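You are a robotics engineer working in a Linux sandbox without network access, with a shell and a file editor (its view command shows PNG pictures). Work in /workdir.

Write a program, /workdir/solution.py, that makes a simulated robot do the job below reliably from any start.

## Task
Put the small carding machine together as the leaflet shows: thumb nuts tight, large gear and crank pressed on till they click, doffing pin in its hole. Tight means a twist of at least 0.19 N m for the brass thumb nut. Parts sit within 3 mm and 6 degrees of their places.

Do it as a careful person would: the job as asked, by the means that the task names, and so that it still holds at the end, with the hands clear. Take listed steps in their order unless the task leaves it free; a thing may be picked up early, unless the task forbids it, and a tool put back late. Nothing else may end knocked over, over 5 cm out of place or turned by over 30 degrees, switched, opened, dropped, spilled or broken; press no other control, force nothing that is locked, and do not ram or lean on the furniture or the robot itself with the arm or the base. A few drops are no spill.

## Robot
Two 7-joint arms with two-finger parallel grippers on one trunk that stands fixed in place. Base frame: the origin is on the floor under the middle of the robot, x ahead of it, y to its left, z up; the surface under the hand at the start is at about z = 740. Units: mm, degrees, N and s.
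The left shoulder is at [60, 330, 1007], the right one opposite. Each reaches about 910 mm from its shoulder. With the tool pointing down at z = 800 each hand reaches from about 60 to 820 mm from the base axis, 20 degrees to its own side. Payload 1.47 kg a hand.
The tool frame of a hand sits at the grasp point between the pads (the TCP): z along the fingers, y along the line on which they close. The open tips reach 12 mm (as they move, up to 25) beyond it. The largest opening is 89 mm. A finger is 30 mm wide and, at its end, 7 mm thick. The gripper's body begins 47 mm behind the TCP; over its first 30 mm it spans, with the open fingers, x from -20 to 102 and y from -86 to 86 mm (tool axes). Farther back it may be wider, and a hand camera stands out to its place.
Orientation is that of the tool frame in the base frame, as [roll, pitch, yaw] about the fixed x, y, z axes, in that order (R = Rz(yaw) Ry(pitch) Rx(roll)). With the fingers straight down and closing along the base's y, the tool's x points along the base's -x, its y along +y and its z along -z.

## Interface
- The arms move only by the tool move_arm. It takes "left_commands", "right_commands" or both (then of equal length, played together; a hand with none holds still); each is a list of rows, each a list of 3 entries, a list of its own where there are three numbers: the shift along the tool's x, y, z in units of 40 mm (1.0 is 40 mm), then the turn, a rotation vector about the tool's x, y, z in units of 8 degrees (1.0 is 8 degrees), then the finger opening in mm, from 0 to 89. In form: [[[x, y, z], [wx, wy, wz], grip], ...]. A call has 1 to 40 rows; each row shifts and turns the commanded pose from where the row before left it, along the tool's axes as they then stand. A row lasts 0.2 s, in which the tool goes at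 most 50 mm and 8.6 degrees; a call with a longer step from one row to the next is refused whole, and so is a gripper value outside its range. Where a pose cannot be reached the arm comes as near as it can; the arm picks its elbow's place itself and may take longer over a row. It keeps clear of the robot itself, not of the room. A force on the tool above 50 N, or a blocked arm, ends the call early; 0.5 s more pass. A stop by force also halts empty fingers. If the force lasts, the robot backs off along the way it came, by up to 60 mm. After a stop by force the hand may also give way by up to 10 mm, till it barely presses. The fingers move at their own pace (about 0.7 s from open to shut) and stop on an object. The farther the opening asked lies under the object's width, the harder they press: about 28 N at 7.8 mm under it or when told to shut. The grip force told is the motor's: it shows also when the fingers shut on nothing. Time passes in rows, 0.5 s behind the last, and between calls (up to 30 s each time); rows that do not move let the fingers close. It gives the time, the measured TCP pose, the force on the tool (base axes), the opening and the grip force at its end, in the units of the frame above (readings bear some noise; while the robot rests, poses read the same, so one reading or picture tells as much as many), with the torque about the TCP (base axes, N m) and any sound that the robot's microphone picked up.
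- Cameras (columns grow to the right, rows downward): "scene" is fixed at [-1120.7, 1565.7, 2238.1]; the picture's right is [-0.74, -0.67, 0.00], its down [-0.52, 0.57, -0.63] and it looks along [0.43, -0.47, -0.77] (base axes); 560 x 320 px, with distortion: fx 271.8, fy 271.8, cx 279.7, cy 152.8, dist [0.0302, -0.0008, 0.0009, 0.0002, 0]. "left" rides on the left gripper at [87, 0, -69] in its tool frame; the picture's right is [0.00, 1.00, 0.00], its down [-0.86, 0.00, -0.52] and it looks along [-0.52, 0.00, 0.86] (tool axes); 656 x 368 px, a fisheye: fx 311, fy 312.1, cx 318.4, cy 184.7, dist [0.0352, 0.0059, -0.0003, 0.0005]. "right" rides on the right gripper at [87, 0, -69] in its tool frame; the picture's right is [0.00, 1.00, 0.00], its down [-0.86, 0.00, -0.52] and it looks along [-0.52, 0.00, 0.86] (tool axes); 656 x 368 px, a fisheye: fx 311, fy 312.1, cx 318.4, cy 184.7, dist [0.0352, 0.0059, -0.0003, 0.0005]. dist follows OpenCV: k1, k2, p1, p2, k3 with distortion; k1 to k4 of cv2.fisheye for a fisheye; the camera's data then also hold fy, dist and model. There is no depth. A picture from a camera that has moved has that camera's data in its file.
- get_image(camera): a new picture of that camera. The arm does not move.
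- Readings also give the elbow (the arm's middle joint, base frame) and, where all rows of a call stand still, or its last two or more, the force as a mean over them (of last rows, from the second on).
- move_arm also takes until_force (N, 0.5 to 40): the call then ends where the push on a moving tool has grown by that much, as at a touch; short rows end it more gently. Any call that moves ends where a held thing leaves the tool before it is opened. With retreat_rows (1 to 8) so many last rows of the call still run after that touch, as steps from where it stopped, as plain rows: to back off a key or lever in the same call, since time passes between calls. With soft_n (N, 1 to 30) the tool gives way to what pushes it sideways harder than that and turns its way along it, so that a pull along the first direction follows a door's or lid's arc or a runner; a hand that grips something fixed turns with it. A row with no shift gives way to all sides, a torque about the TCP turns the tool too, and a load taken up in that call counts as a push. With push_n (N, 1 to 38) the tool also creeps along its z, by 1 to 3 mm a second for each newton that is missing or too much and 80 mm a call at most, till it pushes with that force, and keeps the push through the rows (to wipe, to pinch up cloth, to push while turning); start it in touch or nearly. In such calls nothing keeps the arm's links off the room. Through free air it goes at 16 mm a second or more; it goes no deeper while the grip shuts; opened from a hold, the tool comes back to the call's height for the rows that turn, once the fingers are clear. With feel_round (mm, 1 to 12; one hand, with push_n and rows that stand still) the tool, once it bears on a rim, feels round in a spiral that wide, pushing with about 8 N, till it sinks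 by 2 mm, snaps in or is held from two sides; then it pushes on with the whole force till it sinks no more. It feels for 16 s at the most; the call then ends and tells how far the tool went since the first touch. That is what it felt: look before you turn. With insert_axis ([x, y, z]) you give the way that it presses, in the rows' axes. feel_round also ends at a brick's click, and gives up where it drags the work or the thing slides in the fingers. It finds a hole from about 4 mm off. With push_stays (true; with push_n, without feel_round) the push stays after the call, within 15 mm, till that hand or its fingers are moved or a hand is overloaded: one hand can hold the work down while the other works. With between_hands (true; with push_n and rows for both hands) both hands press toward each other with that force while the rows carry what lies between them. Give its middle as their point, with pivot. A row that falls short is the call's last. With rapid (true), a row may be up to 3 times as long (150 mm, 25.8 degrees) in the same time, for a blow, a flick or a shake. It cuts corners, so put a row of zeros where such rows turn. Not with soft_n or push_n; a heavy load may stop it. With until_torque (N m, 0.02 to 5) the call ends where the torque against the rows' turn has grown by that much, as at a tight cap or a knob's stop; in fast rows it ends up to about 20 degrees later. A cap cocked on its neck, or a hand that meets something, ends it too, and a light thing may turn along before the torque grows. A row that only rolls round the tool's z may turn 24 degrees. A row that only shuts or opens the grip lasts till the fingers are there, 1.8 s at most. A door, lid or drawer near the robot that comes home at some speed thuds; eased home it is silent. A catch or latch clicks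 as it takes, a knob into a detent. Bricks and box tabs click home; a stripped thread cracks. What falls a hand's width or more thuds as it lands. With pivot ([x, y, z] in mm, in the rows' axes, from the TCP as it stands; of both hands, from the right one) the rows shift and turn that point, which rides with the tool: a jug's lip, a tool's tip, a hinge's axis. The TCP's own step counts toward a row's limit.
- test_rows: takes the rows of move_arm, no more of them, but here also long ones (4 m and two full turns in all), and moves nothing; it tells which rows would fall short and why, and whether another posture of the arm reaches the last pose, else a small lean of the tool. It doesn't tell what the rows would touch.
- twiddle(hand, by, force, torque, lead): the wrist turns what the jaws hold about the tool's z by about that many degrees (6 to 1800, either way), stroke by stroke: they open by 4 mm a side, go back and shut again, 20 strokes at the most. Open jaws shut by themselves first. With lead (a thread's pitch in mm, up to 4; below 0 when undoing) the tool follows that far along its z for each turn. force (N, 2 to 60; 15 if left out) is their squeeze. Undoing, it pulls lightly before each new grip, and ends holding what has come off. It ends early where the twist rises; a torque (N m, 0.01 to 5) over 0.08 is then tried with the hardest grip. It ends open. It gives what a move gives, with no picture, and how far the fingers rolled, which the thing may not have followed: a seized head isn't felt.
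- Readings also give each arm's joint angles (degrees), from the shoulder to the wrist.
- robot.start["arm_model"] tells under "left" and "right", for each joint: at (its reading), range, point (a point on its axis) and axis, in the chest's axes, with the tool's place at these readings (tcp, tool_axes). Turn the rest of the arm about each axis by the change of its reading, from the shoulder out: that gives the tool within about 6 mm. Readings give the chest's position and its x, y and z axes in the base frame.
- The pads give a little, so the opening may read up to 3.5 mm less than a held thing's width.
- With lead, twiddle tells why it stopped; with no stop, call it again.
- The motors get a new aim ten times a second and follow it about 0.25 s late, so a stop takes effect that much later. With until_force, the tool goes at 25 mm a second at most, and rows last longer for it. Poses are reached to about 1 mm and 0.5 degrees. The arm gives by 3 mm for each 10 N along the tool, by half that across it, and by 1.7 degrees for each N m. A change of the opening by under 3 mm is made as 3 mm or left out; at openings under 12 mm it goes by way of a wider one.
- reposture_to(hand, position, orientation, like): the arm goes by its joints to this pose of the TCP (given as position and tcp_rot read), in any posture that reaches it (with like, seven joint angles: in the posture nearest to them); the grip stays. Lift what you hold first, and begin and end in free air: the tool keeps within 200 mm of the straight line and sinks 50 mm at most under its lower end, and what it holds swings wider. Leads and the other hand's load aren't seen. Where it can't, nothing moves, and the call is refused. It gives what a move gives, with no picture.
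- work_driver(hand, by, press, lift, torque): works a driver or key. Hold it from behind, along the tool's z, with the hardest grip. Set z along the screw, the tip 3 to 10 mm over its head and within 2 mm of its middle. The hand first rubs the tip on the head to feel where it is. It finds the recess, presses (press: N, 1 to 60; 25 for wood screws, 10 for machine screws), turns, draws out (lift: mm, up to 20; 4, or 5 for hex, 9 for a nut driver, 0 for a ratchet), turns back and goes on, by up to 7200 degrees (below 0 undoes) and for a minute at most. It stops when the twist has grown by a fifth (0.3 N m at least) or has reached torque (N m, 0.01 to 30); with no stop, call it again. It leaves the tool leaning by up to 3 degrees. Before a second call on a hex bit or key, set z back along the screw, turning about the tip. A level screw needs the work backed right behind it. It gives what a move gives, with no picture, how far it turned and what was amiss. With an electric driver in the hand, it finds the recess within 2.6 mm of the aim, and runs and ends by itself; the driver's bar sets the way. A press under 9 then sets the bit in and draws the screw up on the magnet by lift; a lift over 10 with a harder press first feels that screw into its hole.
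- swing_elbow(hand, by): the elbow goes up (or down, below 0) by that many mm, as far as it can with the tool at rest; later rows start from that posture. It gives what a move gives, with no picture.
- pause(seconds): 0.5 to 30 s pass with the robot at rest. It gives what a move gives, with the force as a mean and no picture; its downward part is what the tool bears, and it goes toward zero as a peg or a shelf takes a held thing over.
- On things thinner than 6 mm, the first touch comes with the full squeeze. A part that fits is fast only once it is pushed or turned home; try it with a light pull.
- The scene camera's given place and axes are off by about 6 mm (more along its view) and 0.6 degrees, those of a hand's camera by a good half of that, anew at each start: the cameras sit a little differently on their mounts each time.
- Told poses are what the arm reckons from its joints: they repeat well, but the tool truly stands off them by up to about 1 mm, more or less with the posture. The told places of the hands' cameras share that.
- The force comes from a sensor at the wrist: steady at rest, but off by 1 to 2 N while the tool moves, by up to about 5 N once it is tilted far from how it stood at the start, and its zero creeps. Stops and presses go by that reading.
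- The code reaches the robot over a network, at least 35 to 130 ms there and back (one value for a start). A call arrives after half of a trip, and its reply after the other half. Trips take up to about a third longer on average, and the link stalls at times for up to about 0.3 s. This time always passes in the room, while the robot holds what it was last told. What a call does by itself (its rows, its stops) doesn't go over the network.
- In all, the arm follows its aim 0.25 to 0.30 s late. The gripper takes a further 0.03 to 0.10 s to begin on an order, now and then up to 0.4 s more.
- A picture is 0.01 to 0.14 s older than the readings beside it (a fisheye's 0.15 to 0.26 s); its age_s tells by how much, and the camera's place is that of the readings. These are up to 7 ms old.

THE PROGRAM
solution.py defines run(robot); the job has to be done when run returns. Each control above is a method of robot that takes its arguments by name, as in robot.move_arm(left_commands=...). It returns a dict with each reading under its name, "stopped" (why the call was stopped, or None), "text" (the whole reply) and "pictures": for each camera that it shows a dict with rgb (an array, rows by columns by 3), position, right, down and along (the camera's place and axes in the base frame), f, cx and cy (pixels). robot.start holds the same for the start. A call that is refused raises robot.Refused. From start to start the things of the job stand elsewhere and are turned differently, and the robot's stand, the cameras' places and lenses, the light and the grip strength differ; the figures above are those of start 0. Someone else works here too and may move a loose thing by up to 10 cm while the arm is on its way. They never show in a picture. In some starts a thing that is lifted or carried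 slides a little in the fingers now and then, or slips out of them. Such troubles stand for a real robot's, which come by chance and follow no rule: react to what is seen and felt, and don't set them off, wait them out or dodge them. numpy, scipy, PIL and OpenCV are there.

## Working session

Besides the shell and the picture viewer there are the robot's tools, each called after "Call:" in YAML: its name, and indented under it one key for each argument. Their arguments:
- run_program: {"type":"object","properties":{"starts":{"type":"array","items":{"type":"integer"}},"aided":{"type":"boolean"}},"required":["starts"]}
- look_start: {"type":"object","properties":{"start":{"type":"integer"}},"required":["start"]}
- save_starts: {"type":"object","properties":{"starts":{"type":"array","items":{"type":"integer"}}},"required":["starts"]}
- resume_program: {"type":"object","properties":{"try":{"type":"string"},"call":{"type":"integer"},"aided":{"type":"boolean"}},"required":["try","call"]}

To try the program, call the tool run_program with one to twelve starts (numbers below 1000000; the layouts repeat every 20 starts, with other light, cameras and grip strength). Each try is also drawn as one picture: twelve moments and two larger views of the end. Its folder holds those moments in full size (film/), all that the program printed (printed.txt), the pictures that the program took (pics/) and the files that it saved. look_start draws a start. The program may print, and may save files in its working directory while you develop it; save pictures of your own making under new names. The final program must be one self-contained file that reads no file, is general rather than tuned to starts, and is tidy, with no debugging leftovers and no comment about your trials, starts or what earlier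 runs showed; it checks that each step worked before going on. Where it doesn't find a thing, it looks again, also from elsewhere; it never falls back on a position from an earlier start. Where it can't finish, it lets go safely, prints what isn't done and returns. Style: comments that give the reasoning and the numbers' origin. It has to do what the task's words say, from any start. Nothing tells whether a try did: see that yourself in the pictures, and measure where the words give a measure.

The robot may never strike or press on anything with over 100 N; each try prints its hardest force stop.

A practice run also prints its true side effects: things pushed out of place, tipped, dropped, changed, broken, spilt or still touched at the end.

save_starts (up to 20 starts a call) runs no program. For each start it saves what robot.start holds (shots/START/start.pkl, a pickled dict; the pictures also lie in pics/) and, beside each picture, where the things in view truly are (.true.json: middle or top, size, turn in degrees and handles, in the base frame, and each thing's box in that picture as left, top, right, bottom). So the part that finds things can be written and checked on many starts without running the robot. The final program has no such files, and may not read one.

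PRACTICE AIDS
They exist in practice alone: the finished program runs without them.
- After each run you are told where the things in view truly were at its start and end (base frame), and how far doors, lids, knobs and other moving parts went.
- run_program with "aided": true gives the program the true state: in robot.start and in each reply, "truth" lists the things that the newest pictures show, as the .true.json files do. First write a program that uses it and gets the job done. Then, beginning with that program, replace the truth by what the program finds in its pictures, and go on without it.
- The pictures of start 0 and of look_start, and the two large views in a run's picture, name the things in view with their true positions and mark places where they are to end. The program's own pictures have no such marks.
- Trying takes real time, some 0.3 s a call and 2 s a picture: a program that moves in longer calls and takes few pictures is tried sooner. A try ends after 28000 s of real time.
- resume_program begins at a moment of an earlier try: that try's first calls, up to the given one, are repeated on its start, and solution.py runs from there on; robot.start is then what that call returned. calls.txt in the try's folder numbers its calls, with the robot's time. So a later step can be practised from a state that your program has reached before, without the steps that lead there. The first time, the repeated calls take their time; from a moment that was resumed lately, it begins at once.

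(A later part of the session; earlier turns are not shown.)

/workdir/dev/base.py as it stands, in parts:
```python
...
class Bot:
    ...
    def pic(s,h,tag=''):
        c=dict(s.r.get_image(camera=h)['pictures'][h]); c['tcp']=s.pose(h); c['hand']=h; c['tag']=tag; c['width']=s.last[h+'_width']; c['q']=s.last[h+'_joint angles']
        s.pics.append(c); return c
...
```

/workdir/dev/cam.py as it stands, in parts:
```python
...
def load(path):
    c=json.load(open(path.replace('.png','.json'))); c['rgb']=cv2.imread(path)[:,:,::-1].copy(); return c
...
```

View /workdir/tmp/a.png

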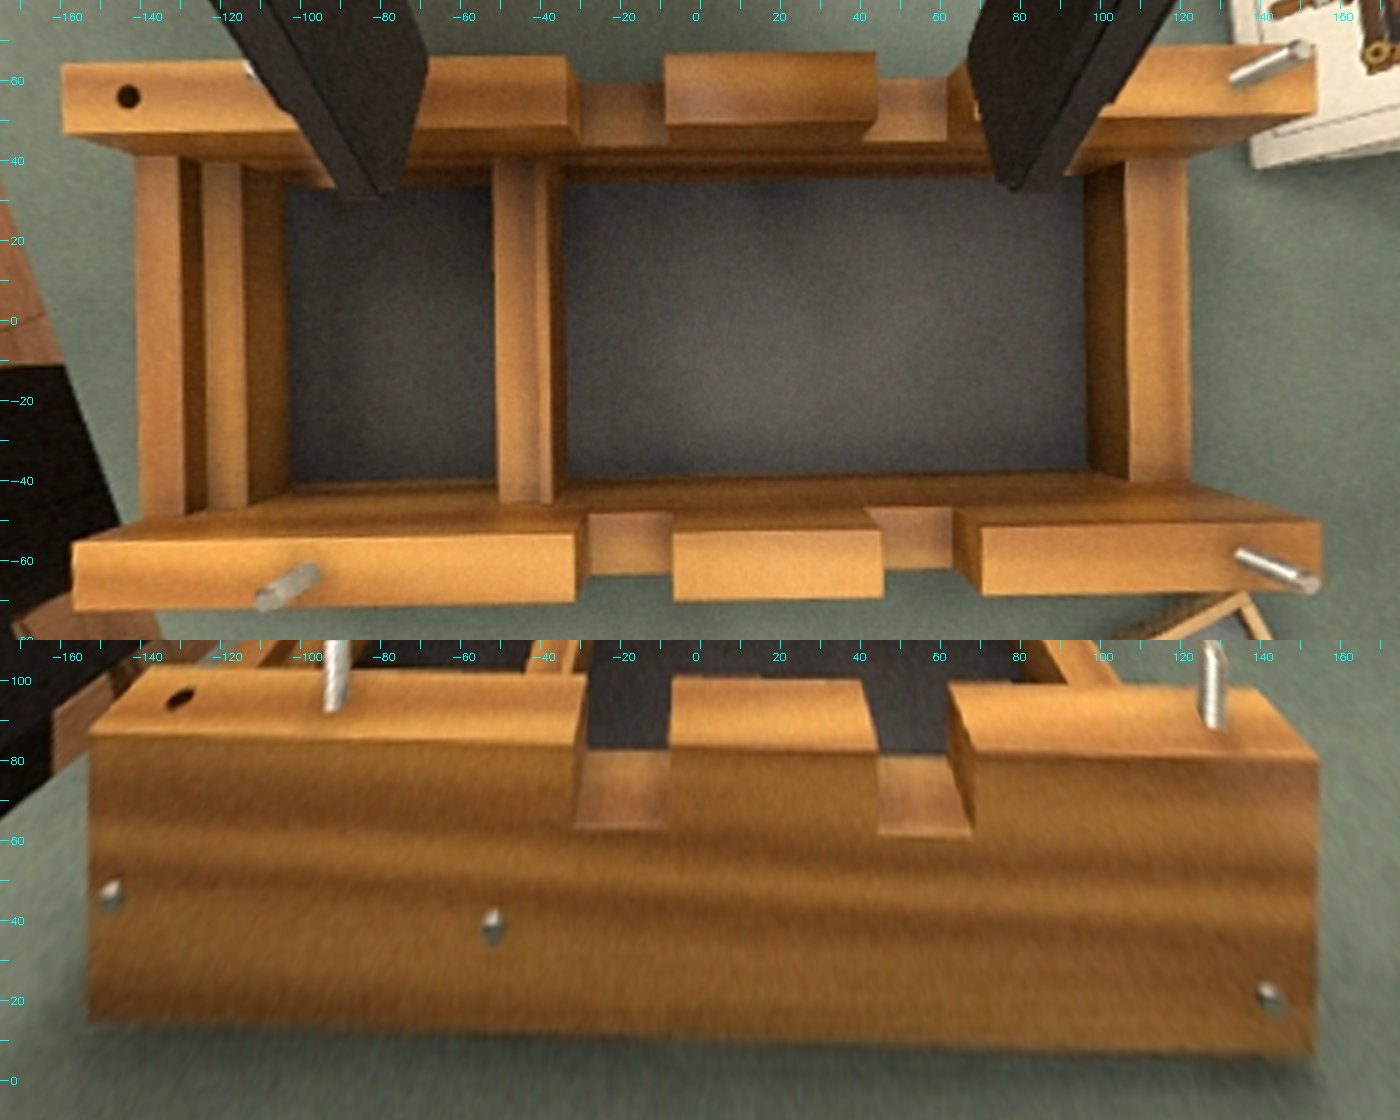

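```bash
cd /workdir; mkdir -p src; cat > src/10_geometry.py <<'E'
import itertools

import cv2
import numpy as np
from scipy.spatial.transform import Rotation

# ----------------------------------------------------------------------------
# Poses are 4 x 4 matrices in mm; angles are in degrees.
# ----------------------------------------------------------------------------

X, Y, Z = np.eye(3)
TABLE = 740.0


def pose(place=(0, 0, 0), axes=None):
    T = np.eye(4)
    T[:3, 3] = place
    if axes is not None:
        T[:3, :3] = axes
    return T


def shift(x=0.0, y=0.0, z=0.0):
    return pose((x, y, z))


def turn(axis, angle):
    return pose(axes=Rotation.from_rotvec(np.asarray(axis, float) * angle, degrees=True).as_matrix())


def inverse(T):
    return pose(-T[:3, :3].T @ T[:3, 3], T[:3, :3].T)


def apply(T, points):
    return np.asarray(points, float) @ T[:3, :3].T + T[:3, 3]


def unit(v):
    v = np.asarray(v, float)
    return v / (np.linalg.norm(v, axis=-1, keepdims=True) + 1e-12)


def moved(T, by):
    """T displaced by a vector in the base frame."""
    return pose(T[:3, 3] + by, T[:3, :3])


def nudge(x):
    """The pose of a shift x[:3] and a rotation vector x[3:]."""
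    return pose(x[:3], cv2.Rodrigues(np.radians(np.asarray(x[3:6], float)))[0])


def rotation_vector(T):
    return Rotation.from_matrix(T[:3, :3]).as_rotvec(degrees=True)


def gap(A, B):
    """Distance and angle between two poses."""
    return np.linalg.norm(A[:3, 3] - B[:3, 3]), np.linalg.norm(rotation_vector(inverse(A) @ B))


def angle_between(a, b):
    return np.degrees(np.arccos(np.clip(unit(a) @ unit(b), -1, 1)))


def heading(v):
    return np.degrees(np.arctan2(v[1], v[0]))


def wrap(angle):
    return (angle + 180) % 360 - 180


def swing(a, b):
    """The smallest turn that takes direction a to direction b."""
    axis = np.cross(a, b)
    if np.linalg.norm(axis) < 1e-9:
        axis = np.cross(a, X if abs(unit(a)[0]) < 0.9 else Y)
    return turn(unit(axis), angle_between(a, b))


def standing(x, y, z, yaw=0.0):
    return shift(x, y, z) @ turn(Z, yaw)


E
cat > src/20_shapes.py <<'E'
# ----------------------------------------------------------------------------
# Shapes: unions of boxes and of rods along z. They give the edges that are
# matched in pictures, tell what hides what, and keep the hands off things.
# ----------------------------------------------------------------------------

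class Shape:
    def __init__(self, boxes=(), rods=(), holes=(), lines=(), step=2.5):
        """boxes: (x0, x1, y0, y1, z0, z1); rods: (x, y, radius, z0, z1);
        holes: (x, y, radius, z) of their mouths; lines: further edges, by their ends."""
        self.boxes = np.sort(np.array(boxes, float).reshape(-1, 3, 2), axis=2)
        self.rods = np.array(rods, float).reshape(-1, 5)
        self.holes = np.array(holes, float).reshape(-1, 4)
        self.step = step
        around = [[(x - r, x + r), (y - r, y + r), (z0, z1)] for x, y, r, z0, z1 in self.rods]
        self.bounds = np.concatenate([self.boxes, np.array(around).reshape(-1, 3, 2)])
        self.low, self.high = self.bounds[..., 0].min(0), self.bounds[..., 1].max(0)
        self.middle = (self.low + self.high) / 2
        self.radius = np.linalg.norm(self.high - self.low) / 2
        self.edges = self._fixed_edges(lines)
        self.skin = self._skin()

    def _along(self, a, b):
        n = max(2, int(np.linalg.norm(np.subtract(b, a)) / self.step + 0.37))
        return np.asarray(a, float) + (np.arange(n)[:, None] + 0.5) / n * np.subtract(b, a)

    def _ring(self, x, y, r, z):
        n = max(12, int(2 * np.pi * r / self.step))
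        t = np.arange(n) * 2 * np.pi / n
        out = np.stack([np.cos(t), np.sin(t), 0 * t], 1)
        return out * r + (x, y, z), out

    def _fixed_edges(self, lines):
        found = []

        def add_if_creased(points, u, v):
            # At a crease, one or three of the four quadrants round the edge are solid.
            solid = sum(self.distance(points + 0.2 * (i * u + j * v)) < 0 for i in (-1, 1) for j in (-1, 1))
            found.append(np.hstack([points, np.cross(u, v) + 0 * points])[solid % 2 == 1])

        for box in self.boxes:
            for k in range(3):
                u, v = (k + 1) % 3, (k + 2) % 3
                for at_u, at_v in itertools.product(box[u], box[v]):
                    ends = np.zeros((2, 3))
                    ends[:, k], ends[:, u], ends[:, v] = box[k], at_u, at_v
                    add_if_creased(self._along(*ends), np.eye(3)[u], np.eye(3)[v])
        for x, y, r, z0, z1 in self.rods:
            for z in (z0, z1):
                add_if_creased(*self._ring(x, y, r, z), Z)
        for hole in self.holes:
            points, out = self._ring(*hole)
            found.append(np.hstack([points, np.cross(Z, out)]))
        for a, b in lines:
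            points = self._along(a, b)
            found.append(np.hstack([points, unit(np.subtract(b, a)) + 0 * points]))
        return np.concatenate(found)

    def _skin(self):
        """Points all over the surface, some 4 mm apart."""
        def spread(a, b):
            return np.linspace(a, b, int((b - a) / 4 + 0.37) + 2)
        points = [np.stack(np.meshgrid(*[spread(*side) for side in box]), -1).reshape(-1, 3) for box in self.boxes]
        for x, y, r, z0, z1 in self.rods:
            for z in spread(z0, z1):
                for radius in (spread(0, r) if z in (z0, z1) else [r]):
                    t = np.linspace(0, 2 * np.pi, int(radius * np.pi / 2) + 7)[1:]
                    points.append(np.stack([x + radius * np.cos(t), y + radius * np.sin(t), z + 0 * t], 1))
        points = np.concatenate(points)
        return points[self.distance(points) > -0.1]

    def distance(self, points):
        """Distance of points from the surface; below zero inside."""
        nearest = np.full(len(points), np.inf)
        beyond = [np.maximum(box[:, 0] - points, points - box[:, 1]) for box in self.boxes]
        for x, y, r, z0, z1 in self.rods:
            beyond.append(np.stack([np.hypot(points[:, 0] - x, points[:, 1] - y) - r,
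                                    np.maximum(z0 - points[:, 2], points[:, 2] - z1)], 1))
        for d in beyond:
            nearest = np.minimum(nearest, np.linalg.norm(np.maximum(d, 0), axis=1) + np.minimum(d.max(1), 0))
        return nearest

    def hides(self, points, eye, grow=-0.15):
        """Which points lie behind this shape (grown by so much), as seen from eye."""
        hidden = np.zeros(len(points), bool)
        d = eye - points
        d[np.abs(d) < 1e-9] = 1e-9
        for box in self.boxes:
            a, b = (box[:, 0] - grow - points) / d, (box[:, 1] + grow - points) / d
            hidden |= np.maximum(np.minimum(a, b).max(1), 0) < np.minimum(np.maximum(a, b).min(1), 1)
        flat = (d[:, :2] ** 2).sum(1)
        for x, y, r, z0, z1 in self.rods:
            p = points[:, :2] - (x, y)
            mid = -(p * d[:, :2]).sum(1) / flat
            half = np.sqrt(np.maximum(mid ** 2 - ((p ** 2).sum(1) - (r + grow) ** 2) / flat, 0))
            a, b = (z0 - grow - points[:, 2]) / d[:, 2], (z1 + grow - points[:, 2]) / d[:, 2]
            hidden |= (np.maximum(np.maximum(np.minimum(a, b), mid - half), 0)
                       < np.minimum(np.minimum(np.maximum(a, b), mid + half), 1))
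        return hidden

    def outline(self, eye):
        """Rows of (point, direction) along all edges and all rods' sides, as seen from eye."""
        found = [self.edges]
        for x, y, r, z0, z1 in self.rods:
            far = np.hypot(eye[0] - x, eye[1] - y)
            if far > 1.5 * r:
                toward = np.array([eye[0] - x, eye[1] - y, 0]) / far
                for side in (-1, 1):
                    out = toward * r / far + side * np.cross(Z, toward) * np.sqrt(1 - (r / far) ** 2)
                    points = self._along((x, y, z0), (x, y, z1)) + r * out
                    found.append(np.hstack([points, Z + 0 * points]))
        return np.concatenate(found)


def mirrored(boxes, axis):
    """The boxes and their mirror images along one axis."""
    sign = np.ones(6)
    sign[2 * axis:2 * axis + 2] = -1
    return [*boxes, *(np.array(box) * sign for box in boxes)]


def hand_shape(width):
    """Fingers, links, body and camera in the tool frame at a given opening."""
    tip, inner = finger_tip(width), width / 2
    return Shape(mirrored([(-15, 15, inner, inner + 7, tip - 22, tip),
                           (-15, 15, inner, inner + 12, tip - 46, tip - 22),
                           (-18, 18, inner - 2, inner + 26, tip - 72, tip - 46)], 1)
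                 + [(-20, 102, -86, 86, -130, -47)], step=50)


def finger_tip(width):
    """How far the tips reach beyond the TCP: they swing forward as they close."""
    return float(np.interp(width, [0, 30, 60, 89], [25, 24, 20, 12]))


E
cat > src/30_pictures.py <<'E'
# ----------------------------------------------------------------------------
# Pictures, and fitting shapes to the edges in them.
# ----------------------------------------------------------------------------

class Picture:
    def __init__(self, data, tool, hand, mount):
        """tool: the tool's pose; hand: its shape; mount: the true camera in the told one's frame."""
        self.rgb = cv2.GaussianBlur(data["rgb"].astype(np.float32), (0, 0), 0.6)
        axes = np.array([data["right"], data["down"], data["along"]], float).T
        self.told = pose(data["position"], Rotation.from_matrix(axes).as_matrix())
        self.focal = np.array([data["f"], data["fy"]])
        self.centre = np.array([data["cx"], data["cy"]])
        self.dist = data["dist"]
        self.tool, self.hand = tool, hand
        self.remount(mount)

    def remount(self, mount):
        self.camera = self.told @ mount
        self.eye = self.camera[:3, 3]

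    def _stretch(self, angle):
        k, t = self.dist, angle ** 2
        return 1 + t * (k[0] + t * (k[1] + t * (k[2] + t * k[3])))

    def project(self, points, camera=None):
        camera = self.camera if camera is None else camera
        p = (np.asarray(points, float) - camera[:3, 3]) @ camera[:3, :3]
        r = np.hypot(p[..., 0], p[..., 1]) + 1e-9
        angle = np.minimum(np.arctan2(r, p[..., 2]), 1.6)
        return self.centre + self.focal * p[..., :2] * (angle * self._stretch(angle) / r)[..., None]

    def ray(self, pixels):
        p = (np.asarray(pixels, float) - self.centre) / self.focal
        angle = r = np.linalg.norm(p, axis=-1, keepdims=True) + 1e-9
        for _ in range(6):
            angle = r / self._stretch(angle)
        return np.concatenate([p / r * np.sin(angle), np.cos(angle)], -1) @ self.camera[:3, :3].T

    def at_height(self, pixels, z):
        ray = self.ray(pixels)
        return self.eye + ray * (z - self.eye[2]) / np.minimum(ray[..., 2:], -1e-3)

    def inside(self, pixels, margin=4):
        """Within the picture, and short of the lens's dark corners."""
        size = np.array(self.rgb.shape[1::-1])
        return (((pixels > margin) & (pixels < size - 1 - margin)).all(-1)
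                & (np.linalg.norm((pixels - self.centre) / self.focal, axis=-1) < 1.05))

    def sample(self, pixels, image=None):
        pixels = pixels.astype(np.float32)
        return cv2.remap(self.rgb if image is None else image, pixels[..., 0], pixels[..., 1],
                         cv2.INTER_LINEAR, borderMode=cv2.BORDER_REPLICATE)

    def shows(self, points, others=()):
        """Which points are in view: hidden neither by the hand nor by the (shape, pose) pairs."""
        seen = self.inside(self.project(points))
        for shape, T, grow in [(self.hand, self.tool, 1.0)] + [(*other, -0.15) for other in others]:
            back = inverse(T)
            seen[seen] = ~shape.hides(apply(back, points[seen]), apply(back, self.eye), grow)
        return seen

    def outline(self, shape, T, others=()):
        """The shape's edge points in view: their rows in shape.outline, places in the shape's frame,
        pixels, and unit normals in the picture."""
        edges = shape.outline(apply(inverse(T), self.eye))
        rows = np.flatnonzero(self.shows(apply(T, edges[:, :3]), [(shape, T), *others]))
        points = edges[rows, :3]
        pixels = self.project(apply(T, points))
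        along = unit(self.project(apply(T, points + 0.1 * edges[rows, 3:])) - pixels)
        return rows, points, pixels, along[:, ::-1] * (1, -1)

    def find_edges(self, pixels, normals, reach):
        """The offset along each normal of the likeliest edge within reach, and its steepness."""
        offsets = np.arange(-reach - 1, reach + 1.01, 0.5)
        across = pixels[:, None] + normals[:, None] * offsets[:, None]
        along = (normals[:, ::-1] * (1, -1))[:, None]
        profile = sum(self.sample(across + along * k) for k in (-1, 0, 1)) / 3
        slope = np.linalg.norm(profile[:, 2:] - profile[:, :-2], axis=2)
        before, here, after = slope[:, :-2], slope[:, 1:-1], slope[:, 2:]
        peak = (here >= before) & (here > after)
        best = np.argmax(np.sqrt(here) * peak * np.exp(-(offsets[2:-2] / reach) ** 2), 1)
        before, here, after, peak = (v[np.arange(len(best)), best] for v in (before, here, after, peak))
        fine = 0.25 * (before - after) / np.minimum(before - 2 * here + after, -1e-6)
        return offsets[2:-2][best] + fine * peak, here * peak


E
cat > dev/lib.py <<'E'
import glob,pickle,sys,os
os.chdir('/workdir')
_src=''.join(open(f).read() for f in sorted(glob.glob('/workdir/src/*.py')))
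exec(compile(_src,'all','exec'))
def overlay(pic,items,crop=None,zoom=3,others=(),size=None):
    im=np.clip(pic.rgb,0,255).astype(np.uint8)[:,:,::-1]; pts=[]
    for sh,T in items: pts.append(pic.outline(sh,T,others)[2])
    allp=np.concatenate(pts)
    if crop is None:
        c=pic.project(apply(items[0][1],items[0][0].middle)) if not len(allp) else (allp.min(0)+allp.max(0))/2
        h=30 if not len(allp) else (allp.max(0)-allp.min(0)).max()/2+8
        crop=(c[0]-h,c[1]-h,2*h,2*h)
    if size: zoom=size/crop[2]
    M=np.array([[zoom,0,-crop[0]*zoom],[0,zoom,-crop[1]*zoom]])
    im=cv2.warpAffine(im,M,(int(round(crop[2]*zoom)),int(round(crop[3]*zoom))),flags=cv2.INTER_CUBIC)
    for k,p in enumerate(pts):
        for u,v in (p-crop[:2])*zoom: cv2.circle(im,(int(u*16),int(v*16)),12,[(255,255,0),(255,0,255),(0,255,0)][k%3],-1,cv2.LINE_AA,4)
    return im
def sheet(ims,name,cols=4):
    h=max(i.shape[0] for i in ims); w=max(i.shape[1] for i in ims); rows=-(-len(ims)//cols)
    out=np.zeros((rows*h,cols*w,3),np.uint8)
    for k,i in enumerate(ims): out[k//cols*h:k//cols*h+i.shape[0],k%cols*w:k%cols*w+i.shape[1]]=i
    cv2.imwrite(name,out)
def survey(path,mounts=None):
    return [Picture(c,pose(*c['tcp']),hand_shape(c['width']),np.eye(4) if mounts is None else mounts[c['hand']]) for c in pickle.load(open(path,'rb'))]
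def dimfit(make,dims,Ts,pics,sig,mount=None,reaches=(8,6,4,3,3,2,2,1.5,1.5),others=(),dsig=3):
    """joint fit of named dims, poses of several instances (in own frame, prior sig) and maybe the mount"""
    names=list(dims); d0=np.array([dims[n] for n in names],float); nd=len(names); x=np.zeros(nd+6*len(Ts)+6)
    prior=np.concatenate([np.full(nd,float(dsig)),np.tile(sig,len(Ts)),[20,20,20,3,3,3] if mount is not None else np.full(6,1e-6)]).astype(float)
    M0=[inverse(p.told)@p.camera for p in pics] if mount is None else [mount]*len(pics)
    mk=lambda v: make(**dict(zip(names,v)))
    for reach in reaches:
        sh=mk(d0+x[:nd]); shs=[mk(d0+x[:nd]+1e-4*np.eye(nd)[k]) for k in range(nd)]; H=np.diag(1/prior**2); g=-x/prior**2; res=[]
        for p,m in zip(pics,M0):
            p.remount(m@nudge(x[-6:]))
            for i,T0 in enumerate(Ts):
                o=nd+6*i; T=T0@nudge(x[o:o+6]); rows,P,uv,n=p.outline(sh,T,others)
                if not len(P): continue
                off,st=p.find_edges(uv,n,reach); J=np.zeros((len(P),len(x))); e=apply(inverse(T),p.eye)
                f=lambda q:((q-uv)*n).sum(1)/1e-4
                for k in range(nd):
                    E=shs[k].outline(e)
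                    if len(E)==len(sh.outline(e)): J[:,k]=f(p.project(apply(T,E[rows,:3])))
                for k in range(6):
                    dx=1e-4*np.eye(6)[k]
                    J[:,o+k]=f(p.project(apply(T0@nudge(x[o:o+6]+dx),P))); J[:,k-6]=f(p.project(apply(T,P),p.told@m@nudge(x[-6:]+dx)))
                w=np.minimum(st/15,1)**2/(1+(off/(reach/3))**2)/0.5**2
                H+=J.T@(J*w[:,None]); g+=J.T@(w*off); res.append(off[st>10])
        x+=np.linalg.solve(H,g)
    for p,m in zip(pics,M0): p.remount(m@nudge(x[-6:]))
    sd=np.sqrt(np.diag(np.linalg.inv(H)))
    print(' '.join(f'{n}={v:.1f}'+('?' if s>0.3 else '') for n,v,s in zip(names,d0+x[:nd],sd)),'| med',np.round(np.median(abs(np.concatenate(res))),2))
    Ts=[T@nudge(x[nd+6*i:nd+6*i+6]) for i,T in enumerate(Ts)]
    for T in Ts: print('   ',np.round(T[:3,3],1),np.round(heading(T[:3,0]),1),np.round(angle_between(T[:3,2],Z),1))
    if mount is not None: mount=mount@nudge(x[-6:]); print('mount',np.round(mount[:3,3],2),np.round(rotation_vector(mount),2))
    return dict(zip(names,d0+x[:nd])),Ts,mount
E
cat > tmp/f1.py <<'E'
import sys; sys.path.insert(0,'/workdir/dev')
from lib import *
P=survey('runs/005_start14/pics.pkl')
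def walls(H=76,yi=52,n1=-32.5,n2=-7.5,n3=47.5,n4=72.5,nz=54,s1=-100,s2=140,hx=-145,hr=3,sr=3,L=160,W=70):
    return Shape(mirrored([(-L,L,yi,W,0,nz),(-L,n1,yi,W,nz,H),(n2,n3,yi,W,nz,H),(n4,L,yi,W,nz,H)],1),[(x,y,sr,H,105) for x in(s1,s2) for y in(-61,61)],[(hx,61,hr,H)],step=4)
inner=Shape([(-160,-140,-52,52,0,55),(-60,-40,-52,52,0,45),(135,160,-52,52,0,35),(-160,160,-52,52,0,12)])
T=standing(495,-57,740,-19)
d,(T,),m=dimfit(walls,dict(H=76),[T],P[11:21],[1,1,1e-3,1e-3,1e-3,1],np.eye(4),reaches=(14,12,10,8,8,6,6,4,3,3,2,2),others=[(inner,T)])
d,(T,),m=dimfit(walls,dict(H=d['H'],yi=52,n1=-32.5,n2=-7.5,n3=47.5,n4=72.5,nz=54,s1=-100,s2=140,hx=-145,hr=3,sr=3,L=160,W=70),[T],P[11:21],[1,1,1e-3,1e-3,1e-3,1],m,others=[(inner,T)])
pickle.dump((T,m),open('tmp/fm.pkl','wb'))
sheet([overlay(P[i],[(walls(**d),T)],(60,40,536,300),1.3) for i in (12,15,19,20)],'tmp/a.png',2)
E
time python3 tmp/f1.py
```

```text
Traceback (most recent call last):
  File "/workdir/tmp/f1.py", line 8, in <module>
    d,(T,),m=dimfit(walls,dict(H=76),[T],P[11:21],[1,1,1e-3,1e-3,1e-3,1],np.eye(4),reaches=(14,12,10,8,8,6,6,4,3,3,2,2),others=[(inner,T)])
             ~~~~~~^^^^^^^^^^^^^^^^^^^^^^^^^^^^^^^^^^^^^^^^^^^^^^^^^^^^^^^^^^^^^^^^^^^^^^^^^^^^^^^^^^^^^^^^^^^^^^^^^^^^^^^^^^^^^^^^^^^^^^^^
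  File "/workdir/dev/lib.py", line 52, in dimfit
    print(' '.join(f'{n}={v:.1f}'+('?' if s>0.3 else '') for n,v,s in zip(names,d0+x[:nd],sd)),'| med',np.round(np.median(abs(np.concatenate(res))),2))
                                                                                                                              ~~~~~~~~~~~~~~^^^^^
ValueError: need at least one array to concatenate

real	0m4.973s
user	0m4.821s
sys	0m0.225s
```

```bash
cd /workdir; python3 - <<'E'
s=open('src/20_shapes.py').read()
s=s.replace('''tip - 46)], 1)
                 + [(-20, 102, -86, 86, -130, -47)], step=50)''','''tip - 46)], 1)
                 + [(-20, 20, -86, 86, -130, -47)], step=50)''')
open('src/20_shapes.py','w').write(s)
E
time python3 tmp/f1.py
```

```text
H=84.4 | med 0.4
    [494.2 -56.7 740. ] -18.5 0.0
mount [ 0.15  3.11 -8.84] [ 0.3  -0.09  0.43]
H=84.3 yi=52.1 n1=-31.4 n2=-6.3 n3=47.4 n4=72.5 nz=62.0 s1=-98.8 s2=140.2 hx=-142.9 hr=2.8 sr=2.1 L=159.5 W=69.7 | med 0.26
    [493.7 -56.6 740. ] -18.5 0.0
mount [ 0.23  2.98 -8.09] [ 0.27 -0.11  0.42]
real	0m20.280s
user	0m19.965s
sys	0m0.365s
```

View /workdir/tmp/a.png

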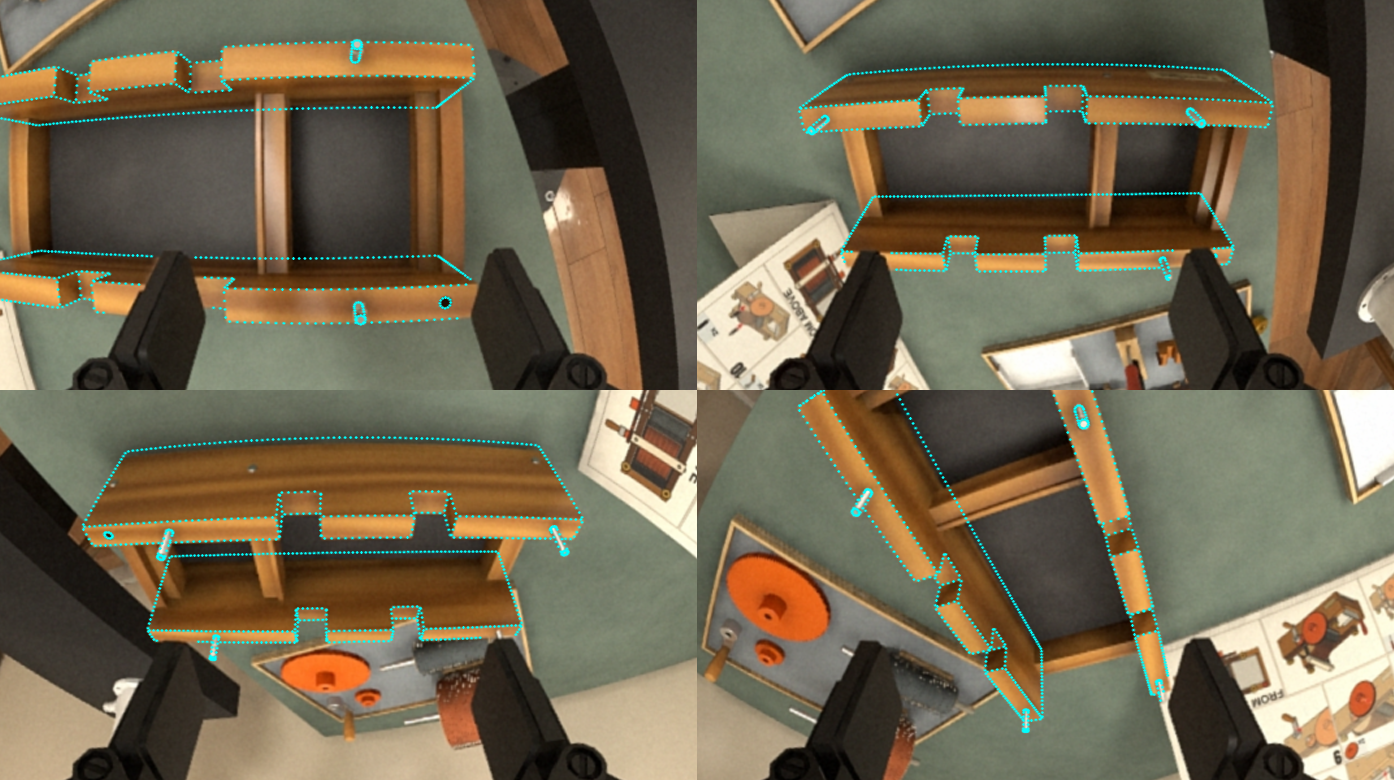

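```bash
cd /workdir
cat > tmp/f2.py <<'E'
import sys; sys.path.insert(0,'/workdir/dev')
from lib import *
T,m=pickle.load(open('tmp/fm.pkl','rb'))
P=survey('runs/005_start14/pics.pkl',{'left':m,'right':np.eye(4)})
def section(pics,T,xs,zs,ys,res):
    acc=0
    xx,zz=np.meshgrid(xs,zs)
    for p in pics:
        im=0
        for y in ys:
            im=im+p.sample(p.project(apply(T,np.stack([xx,xx*0+y,zz],-1))))/len(ys)
        g=np.hypot(*[np.linalg.norm(np.gradient(im,axis=a),axis=2) for a in (0,1)])/res
        acc=acc+np.minimum(g/6,1)
    return acc/len(pics)
xs=np.arange(-170,170,0.25); zs=np.arange(85,-5,-0.25)
a=section([P[i] for i in (11,12,13,14,16,17,20)],T,xs,zs,range(-15,16,5),0.25)
im=cv2.cvtColor((a*255).astype(np.uint8),cv2.COLOR_GRAY2BGR)
for x in range(-160,161,20): u=int((x+170)*4); cv2.line(im,(u,0),(u,360),(90,60,0),1); cv2.putText(im,str(x),(u,10),0,0.35,(0,255,255),1)
for z in range(0,81,10): v=int((85-z)*4); cv2.line(im,(0,v),(1360,v),(90,60,0),1); cv2.putText(im,str(z),(0,v),0,0.35,(0,255,255),1)
def ortho(p,T,x0,x1,y0,y1,res,grid=10):
    xx,yy=np.meshgrid(np.arange(x0,x1,res),np.arange(y1,y0,-res))
    im=np.clip(p.sample(p.project(apply(T,np.stack([xx,yy,xx*0],-1)))),0,255).astype(np.uint8)[:,:,::-1].copy()
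    for x in range(int(np.ceil(x0/grid))*grid,x1,grid):
        u=int(round((x-x0)/res)); cv2.line(im,(u,0),(u,8),(255,255,0),1)
        if x%(2*grid)==0: cv2.putText(im,str(x),(u-8,20),0,0.35,(255,255,0),1)
    for y in range(int(np.ceil(y0/grid))*grid,y1,grid):
        v=int(round((y1-y)/res)); cv2.line(im,(0,v),(8,v),(255,255,0),1)
        if y%(2*grid)==0: cv2.putText(im,str(y),(10,v+4),0,0.35,(255,255,0),1)
    return im
b=ortho(P[19],T@shift(0,-52,0)@turn(X,90),-170,170,-5,90,0.25)
c=ortho(P[15],T@shift(0,52,0)@turn(X,90),-170,170,-5,90,0.25)
cv2.imwrite('tmp/a.png',np.vstack([im,b,c]))
import inspect
open('dev/lib.py','a').write(open('tmp/f2.py').read().split('def ortho')[1].split('b=ortho')[0].join(['def ortho','']))
E
python3 tmp/f2.py
```

```text
(no output)
```

View /workdir/tmp/a.png

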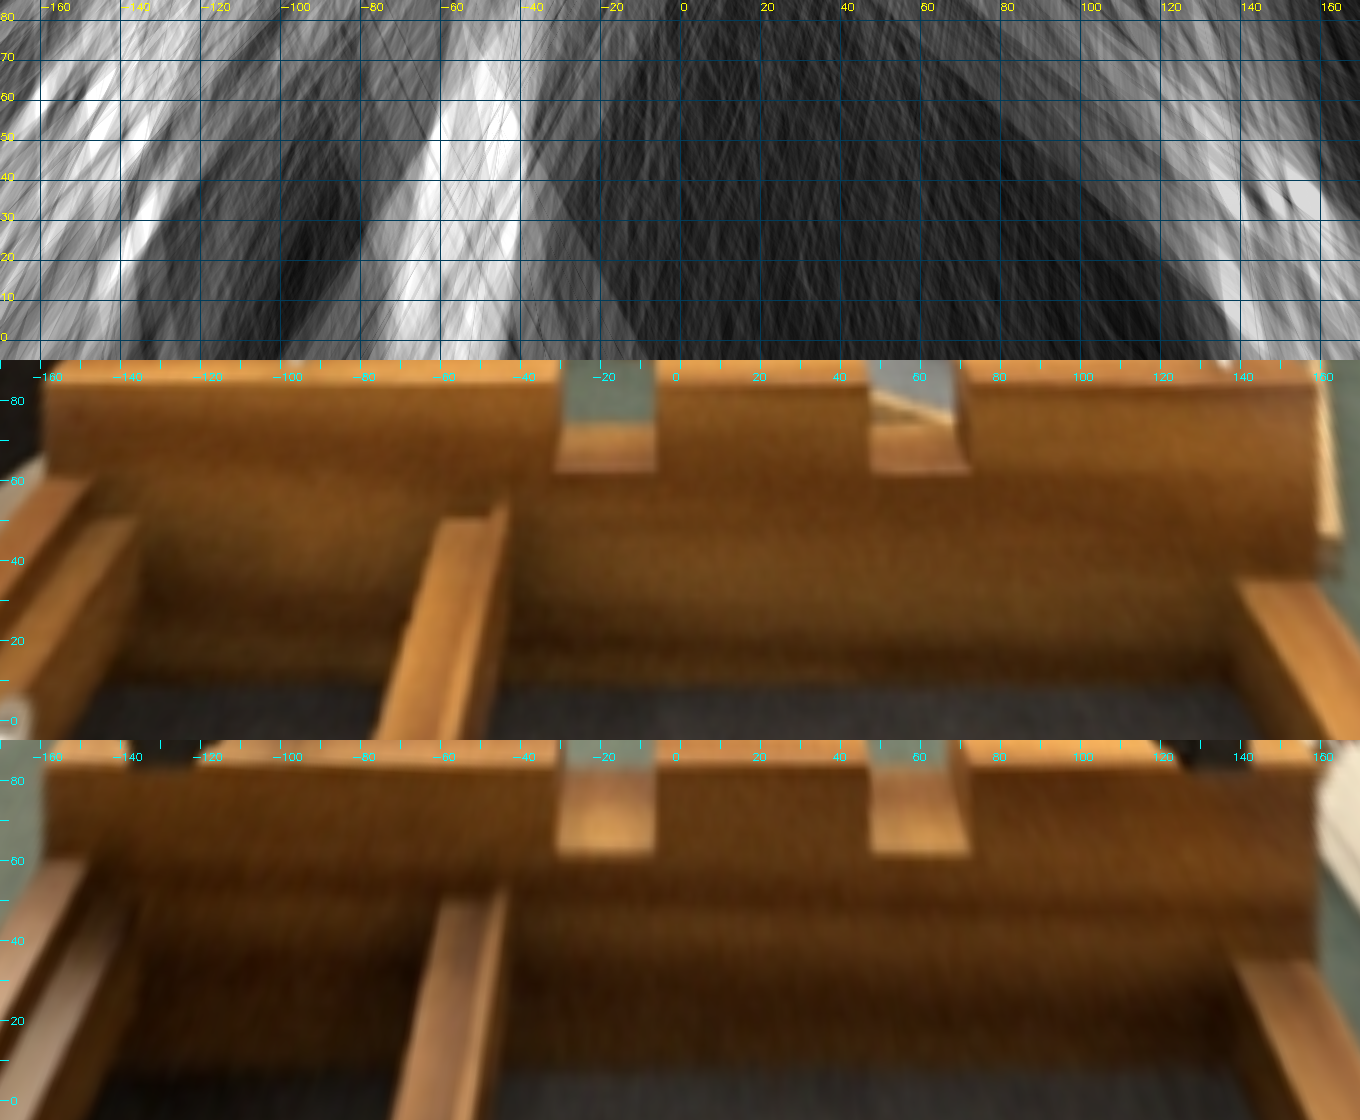

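```bash
cd /workdir; cat > tmp/f3.py <<'E'
import sys; sys.path.insert(0,'/workdir/dev')
from lib import *
T,m=pickle.load(open('tmp/fm.pkl','rb'))
P=survey('runs/005_start14/pics.pkl',{'left':m,'right':np.eye(4)})
def frame(H=84,yi=52,n1=-31.5,n2=-6.5,n3=47.5,n4=72.5,nz=62,s1=-99,s2=140,hx=-143,hr=3,sr=2.5,L=160,W=70,e1=-148,ez=60,e2=-136,lz=50,m1=-60,m2=-48,m3=-43,mz=53,f1=140,fz=35,fl=10,st=105,e0=-160,f2=160):
    return Shape(mirrored([(-L,L,yi,W,0,nz),(-L,n1,yi,W,nz,H),(n2,n3,yi,W,nz,H),(n4,L,yi,W,nz,H)],1)+[(e0,e1,-yi,yi,fl,ez),(e1,e2,-yi,yi,fl,lz),(m1,m2,-yi,yi,25,lz),(m2,m3,-yi,yi,25,mz),(f1,f2,-yi,yi,fl,fz),(-L,L,-yi,yi,fl-3,fl)],[(x,y,sr,H,st) for x in(s1,s2) for y in(-61,61)],[(hx,61,hr,H)],step=5)
import inspect
def defaults(f,skip=''): return {k:v.default for k,v in inspect.signature(f).parameters.items() if k not in skip.split()}
d,(T,),m=dimfit(frame,defaults(frame),[T],P[11:21],[1,1,1e-3,1e-3,1e-3,1],m,reaches=(3,3,2,2,1.5))
for p in P[:21]: p.remount(m)
L=P[:11]; ims=[]; flat=[3,3,.01,.01,.01,5]
def block(a=16,b=12.5,c=12,f=9.5,h=22,g=7,gz=8):
    return Shape([(-c,c,-b,b,0,gz)]+mirrored([(g,c,-b,b,gz,h),(c,a,f,b,0,h),(c,a,-b,-f,0,h)],0),step=1.5)
def nut(r=13,hz=6,h=18,r2=8,hr=3.3): return Shape(rods=[(0,0,r,hz,h),(0,0,r2,0,hz)],holes=[(0,0,hr,h)],step=1.5)
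def post(r=7,z0=10,z1=60,r2=3.5,h=70): return Shape(rods=[(0,0,r,z0,z1),(0,0,r2,z1,h)],step=1.5)
def rail(L=131,w=9,h=12,a=119.5,b=39.5,ra=4,rb=4): return Shape([(-L,L,-w,w,0,h)],holes=[(s*x,0,r,h) for s in(-1,1) for x,r in((a,ra),(b,rb))],step=2)
def brush(L=74,w=11,z0=14,h=26,a=61,r=4): return Shape([(-w,w,-L,L,z0,h)],holes=[(0,s*a,r,h) for s in(-1,1)],step=2)
def pan(a=49,b=51,t=2.5,h=42,sh=14,se=31,fl=2,st=2): return Shape([(-a,a,-b,b,0,fl),(-a,-a+t,-b,b,fl,h)]+mirrored([(-a+t,se,b-st,b,fl,sh)],1),step=2.5)
for f,Ts,views,sig in ((block,[standing(424,263,746,-9),standing(397,320,746,-90),standing(362,261,746,-139)],(4,5,10,9),flat),(nut,[standing(344,y,746) for y in (325,371)],(4,5,10,3),flat),(post,[standing(472,y,760) for y in (244,280)],(4,5,6,10),flat),(rail,[standing(512,y,753) for y in (375,419)],(9,),flat),(brush,[standing(569,329,747,-90)],(5,8),flat),(pan,[standing(591,244,746,-90)],(5,6,7,8),flat)):
    if f is nut: Ts=[pose(np.append(P[4].at_height(uv,764)[:2],746)) for uv in ((285,161),(285,100))]
    print(f.__name__); d,Ts,_=dimfit(f,defaults(f),Ts,L,sig,reaches=(4,3,3,2,2,1.5,1.5),dsig=1.5)
    ims+=[overlay(P[i],[(f(**d),Ts[0])],size=280) for i in views]
sheet(ims,'tmp/a.png',5)
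pickle.dump((T,m),open('tmp/fm.pkl','wb'))
E
time python3 tmp/f3.py
```

```text
H=84.5 yi=52.0 n1=-31.4 n2=-6.3 n3=47.4 n4=72.5 nz=62.3 s1=-98.8 s2=140.0 hx=-142.9 hr=2.8 sr=2.1 L=159.5 W=69.7 e1=-146.9 ez=60.4 e2=-135.2 lz=50.2 m1=-59.8 m2=-46.6 m3=-43.1 mz=53.3 f1=137.9 fz=35.3 fl=8.6 st=105.5 e0=-159.7 f2=157.8 | med 0.26
    [493.7 -56.5 740. ] -18.5 0.0
mount [ 0.09  2.92 -8.32] [ 0.24 -0.09  0.42]
block
a=15.8 b=12.3 c=11.9 f=9.5 h=21.9 g=6.0 gz=9.4 | med 0.44
    [422.8 262.9 746. ] -9.7 0.0
    [395.7 320.1 746. ] -89.6 0.0
    [360.9 261.  746. ] -138.6 0.0
nut
r=12.4 hz=6.6 h=18.1 r2=7.2 hr=3.2 | med 0.35
    [342.6 316.9 746. ] 0.0 0.0
    [342.7 366.8 746. ] -0.0 0.0
post
r=6.8 z0=11.2 z1=59.9 r2=3.3 h=69.3 | med 0.29
    [470.9 244.1 760. ] -0.0 0.0
    [470.9 280.2 760. ] -0.0 0.0
rail
L=130.9 w=8.7 h=11.9 a=119.4 b=39.5 ra=3.5 rb=4.2 | med 0.31
    [510.5 375.2 753. ] 0.1 0.0
    [510.5 419.2 753. ] 0.1 0.0
brush
L=73.8 w=10.9 z0=12.9 h=25.9 a=60.9 r=4.5 | med 0.27
    [567.7 329.3 747. ] -89.9 0.0
pan
a=49.0 b=50.7 t=2.8 h=41.8 sh=14.3 se=29.8 fl=2.8 st=1.4 | med 0.45
    [590.1 244.3 746. ] -89.9 0.0
real	0m40.338s
user	0m41.389s
sys	0m0.650s
```

View /workdir/tmp/a.png

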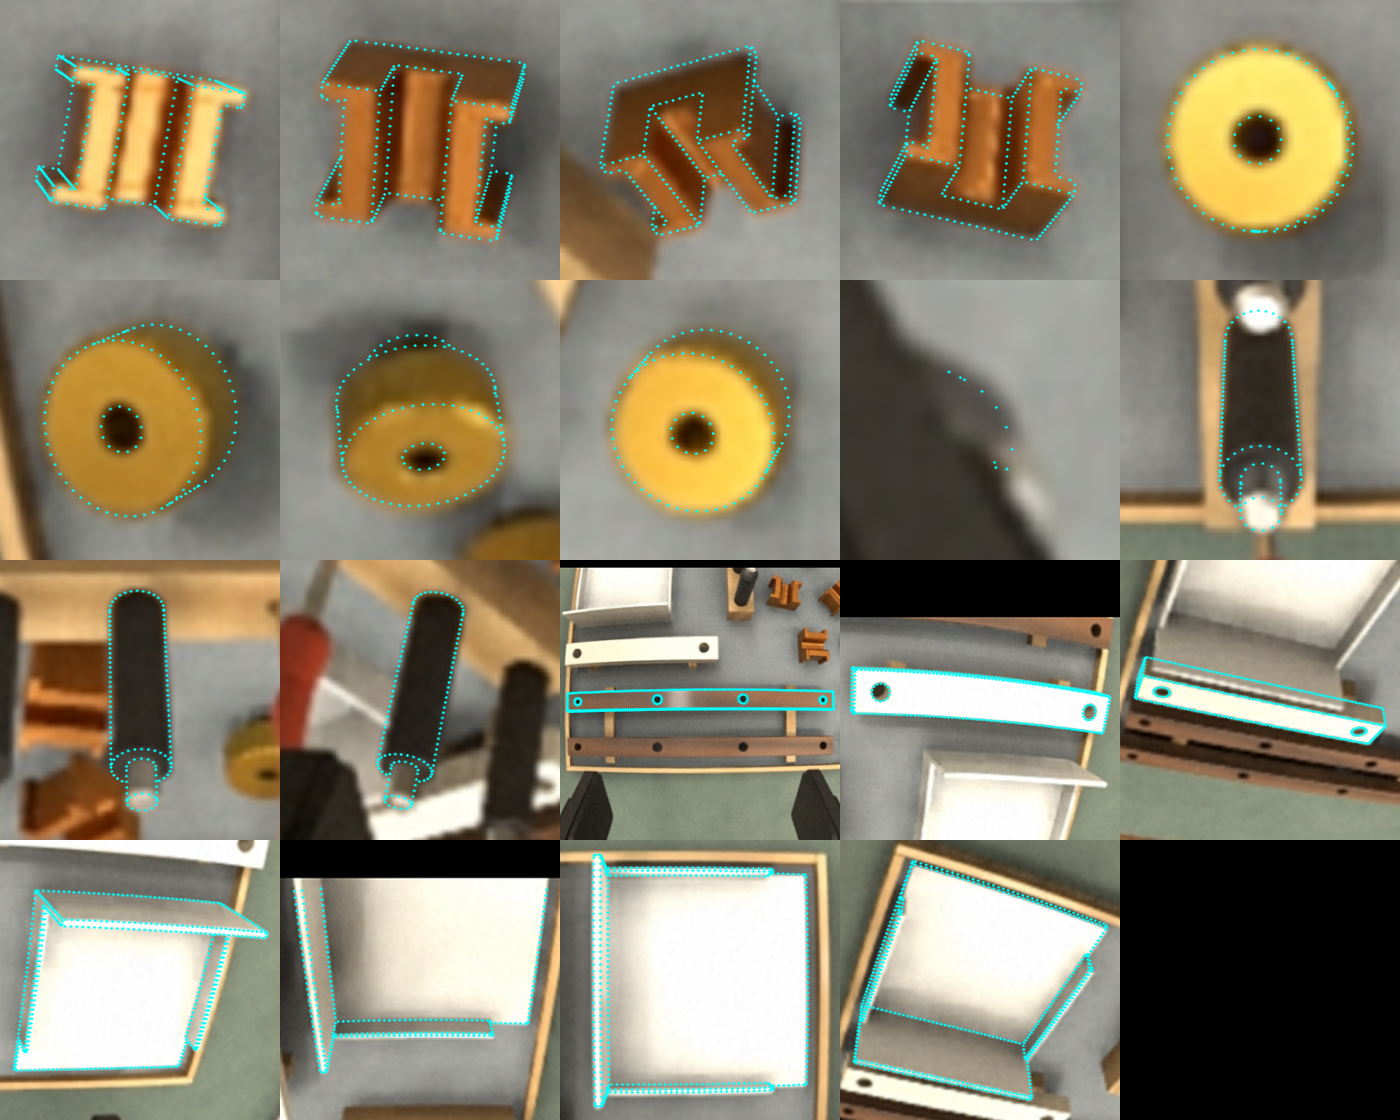

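```bash
cd /workdir
cat > tmp/f4.py <<'E'
import sys; sys.path.insert(0,'/workdir/dev')
from lib import *
import inspect
def defaults(f,skip=''): return {k:v.default for k,v in inspect.signature(f).parameters.items() if k not in skip.split()}
T,m=pickle.load(open('tmp/fm.pkl','rb'))
mr=nudge(np.array([-0.76,5.22,-6.18,.36,.03,-.09]))
P=survey('runs/005_start14/pics.pkl',{'left':m,'right':mr})
R=P[21:32]; L=P[:11]; ims=[]; flat=[3,3,.01,.01,.01,5]
def tri(obs):
    A=0;b=0
    for p,uv in obs: v=p.ray(uv); M=np.eye(3)-np.outer(v,v); A=A+M; b=b+M@p.eye
    return np.linalg.solve(A,b)
hub=tri([(P[25],(317,260)),(P[27],(519,174)),(P[28],(189,155)),(P[29],(142,127))]); print('gear hub',hub)
ch=tri([(P[25],(366,136)),(P[27],(537,73)),(P[28],(300,173)),(P[30],(302,197))]); print('crank hub',ch)
ct=tri([(P[25],(372,60)),(P[28],(355,204)),(P[30],(303,251)),(P[27],(552,10))]); print('crank tip',ct)
def big(r=62,t=8,hr=12,h=28,o=4.3): return Shape(rods=[(0,0,r,0,t),(0,0,hr,t,h)],holes=[(0,0,o,h)],step=2)
def small(r=17,t=8,hr=10,h=18,o=4.3): return big(r,t,hr,h,o)
def crank(r=11,h=16,w=7,t=4,L=58,a=50,hr=9,hz=50,o=4.3,z0=14): return Shape([(0,L,-w,w,0,t)],[(0,0,r,0,h),(a,0,hr,z0,hz)],[(0,0,o,h)],step=2)
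def drum(r=50,b=48,s=5,e0=-76,e1=88,s2=4,e2=111): return Shape(rods=[(0,0,r,-b,b),(0,0,s,e0,e1),(0,0,s2,e1,e2)],step=3)
def roller(r=19,b=48,s=5,e0=-76,e1=76,s2=4,e2=96): return drum(r,b,s,e0,e1,s2,e2)
def tray(a=147,b=118,t=4,h=14,f=6): return Shape([(-a,a,-b,b,0,f)]+mirrored([(a-t,a,-b,b,f,h)],0)+mirrored([(-a,a,b-t,b,f,h)],1),step=6)
def pin(r=9.3,z0=58,h=116,s=2.4,z1=80,r2=6.5): return Shape(rods=[(0,0,s,15,z0),(0,0,r2,z0,z1),(0,0,r,z1,h)],step=2)
def rack(a=12,b=52,h=24): return Shape([(-a,a,-b,b,0,h)],step=3)
c=np.array([P[25].at_height(uv,754) for uv in ((402,41),(396,328),(73,300))]); print('tray corners',c.round(0))
d,Ts,mr=dimfit(tray,defaults(tray,'f'),[pose(np.append((c[0]+c[2])[:2]/2,740),turn(Z,9)[:3,:3])],R,flat,mr,reaches=(8,6,4,3,2,2),dsig=3); ims+=[overlay(P[25],[(tray(**d),Ts[0])],size=280)]
c=np.array([P[4].at_height(uv,754) for uv in ((254,26),(255,311),(574,287))]); print('tray corners',c.round(0))
d,Ts,_=dimfit(tray,dict(a=np.linalg.norm(c[1]-c[2])/2,b=np.linalg.norm(c[1]-c[0])/2,t=4,h=14),[pose(np.append((c[0]+c[2])[:2]/2,740))],L,flat,reaches=(8,6,4,3,2,2),dsig=3); ims+=[overlay(P[4],[(tray(**d),Ts[0])],size=280)]
ax=lambda x,y,z,back: standing(x,y,z,9)@turn(Y,-90)@shift(0,0,-back)
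for f,Ts,views,sig,pics in ((big,[pose((*hub[:2],746))],(25,30),flat,R),(small,[standing(425,-420,746)],(25,30),flat,R),(crank,[standing(*ch[:2],746,heading(ct-ch))],(25,28,30,31),flat,R),(drum,[ax(570,-411,800,17.5)],(26,29,25),[2,2,2,2,2,.01],R),(roller,[ax(558,-286,767,10)],(27,29),[2,2,2,2,2,.01],R),(pin,[standing(472,206,745)],(5,6,8),[2,2,.01,4,4,.01],L),(rack,[standing(471,244,746)],(5,6),flat,L)):
    print(f.__name__); d,Ts,_=dimfit(f,defaults(f),Ts,pics,sig,reaches=(6,4,3,3,2,2,1.5,1.5),dsig=2.5)
    ims+=[overlay(P[i],[(f(**d),Ts[0])],size=280) for i in views]
sheet(ims,'tmp/a.png',5)
pickle.dump({'left':m,'right':mr},open('tmp/m14.pkl','wb'))
E
time python3 tmp/f4.py
```

```text
gear hub [ 393.35045221 -319.19251578  774.78212787]
crank hub [ 369.88116458 -422.15406927  761.82130662]
crank tip [ 378.19176273 -472.15442459  799.44561679]
tray corners [[ 348. -516.  754.]
 [ 310. -259.  754.]
 [ 645. -209.  754.]]
a=146.0 b=121.5 t=4.0 h=14.9 | med 0.87
    [ 495.5 -363.1  740. ] 10.2 0.0
mount [ 0.27  7.94 -5.46] [ 0.98 -0.07 -0.11]
tray corners [[312. 442. 754.]
 [312. 185. 754.]
 [650. 184. 754.]]
a=169.7 b=129.6 t=3.9 h=12.4 | med 0.66
    [480.6 314.9 740. ] 0.1 0.0
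big
r=60.1 t=8.4 hr=12.4 h=27.9 o=3.9 | med 0.44
    [ 393.5 -319.5  746. ] 0.1 0.0
small
r=19.2 t=7.9 hr=10.4 h=17.6 o=3.9 | med 0.47
    [ 425.8 -420.6  746. ] 0.0 0.0
crank
r=11.7 h=15.4 w=6.6 t=5.7 L=59.9 a=51.5 hr=8.3 hz=54.5 o=3.9 z0=12.0 | med 0.59
    [ 370.1 -421.8  746. ] -81.4 0.0
drum
r=48.8 b=45.3 s=2.4 e0=-79.0 e1=85.6 s2=2.0 e2=107.7 | med 0.54
    [ 585.2 -409.   800.4] 8.9 89.7
roller
r=18.2 b=45.1 s=2.8 e0=-79.6 e1=74.9 s2=2.4 e2=92.9 | med 0.6
    [ 566.8 -285.6  767.8] 8.9 89.5
pin
r=8.0 z0=57.9 h=117.9 s=2.5 z1=79.7 r2=6.7 | med 0.53
    [470.5 208.4 745. ] 0.0 2.9
rack
a=12.0 b=51.1 h=24.4 | med 0.28
    [470.8 241.  746. ] 0.0 0.0
real	0m8.248s
user	0m8.219s
sys	0m0.150s
```

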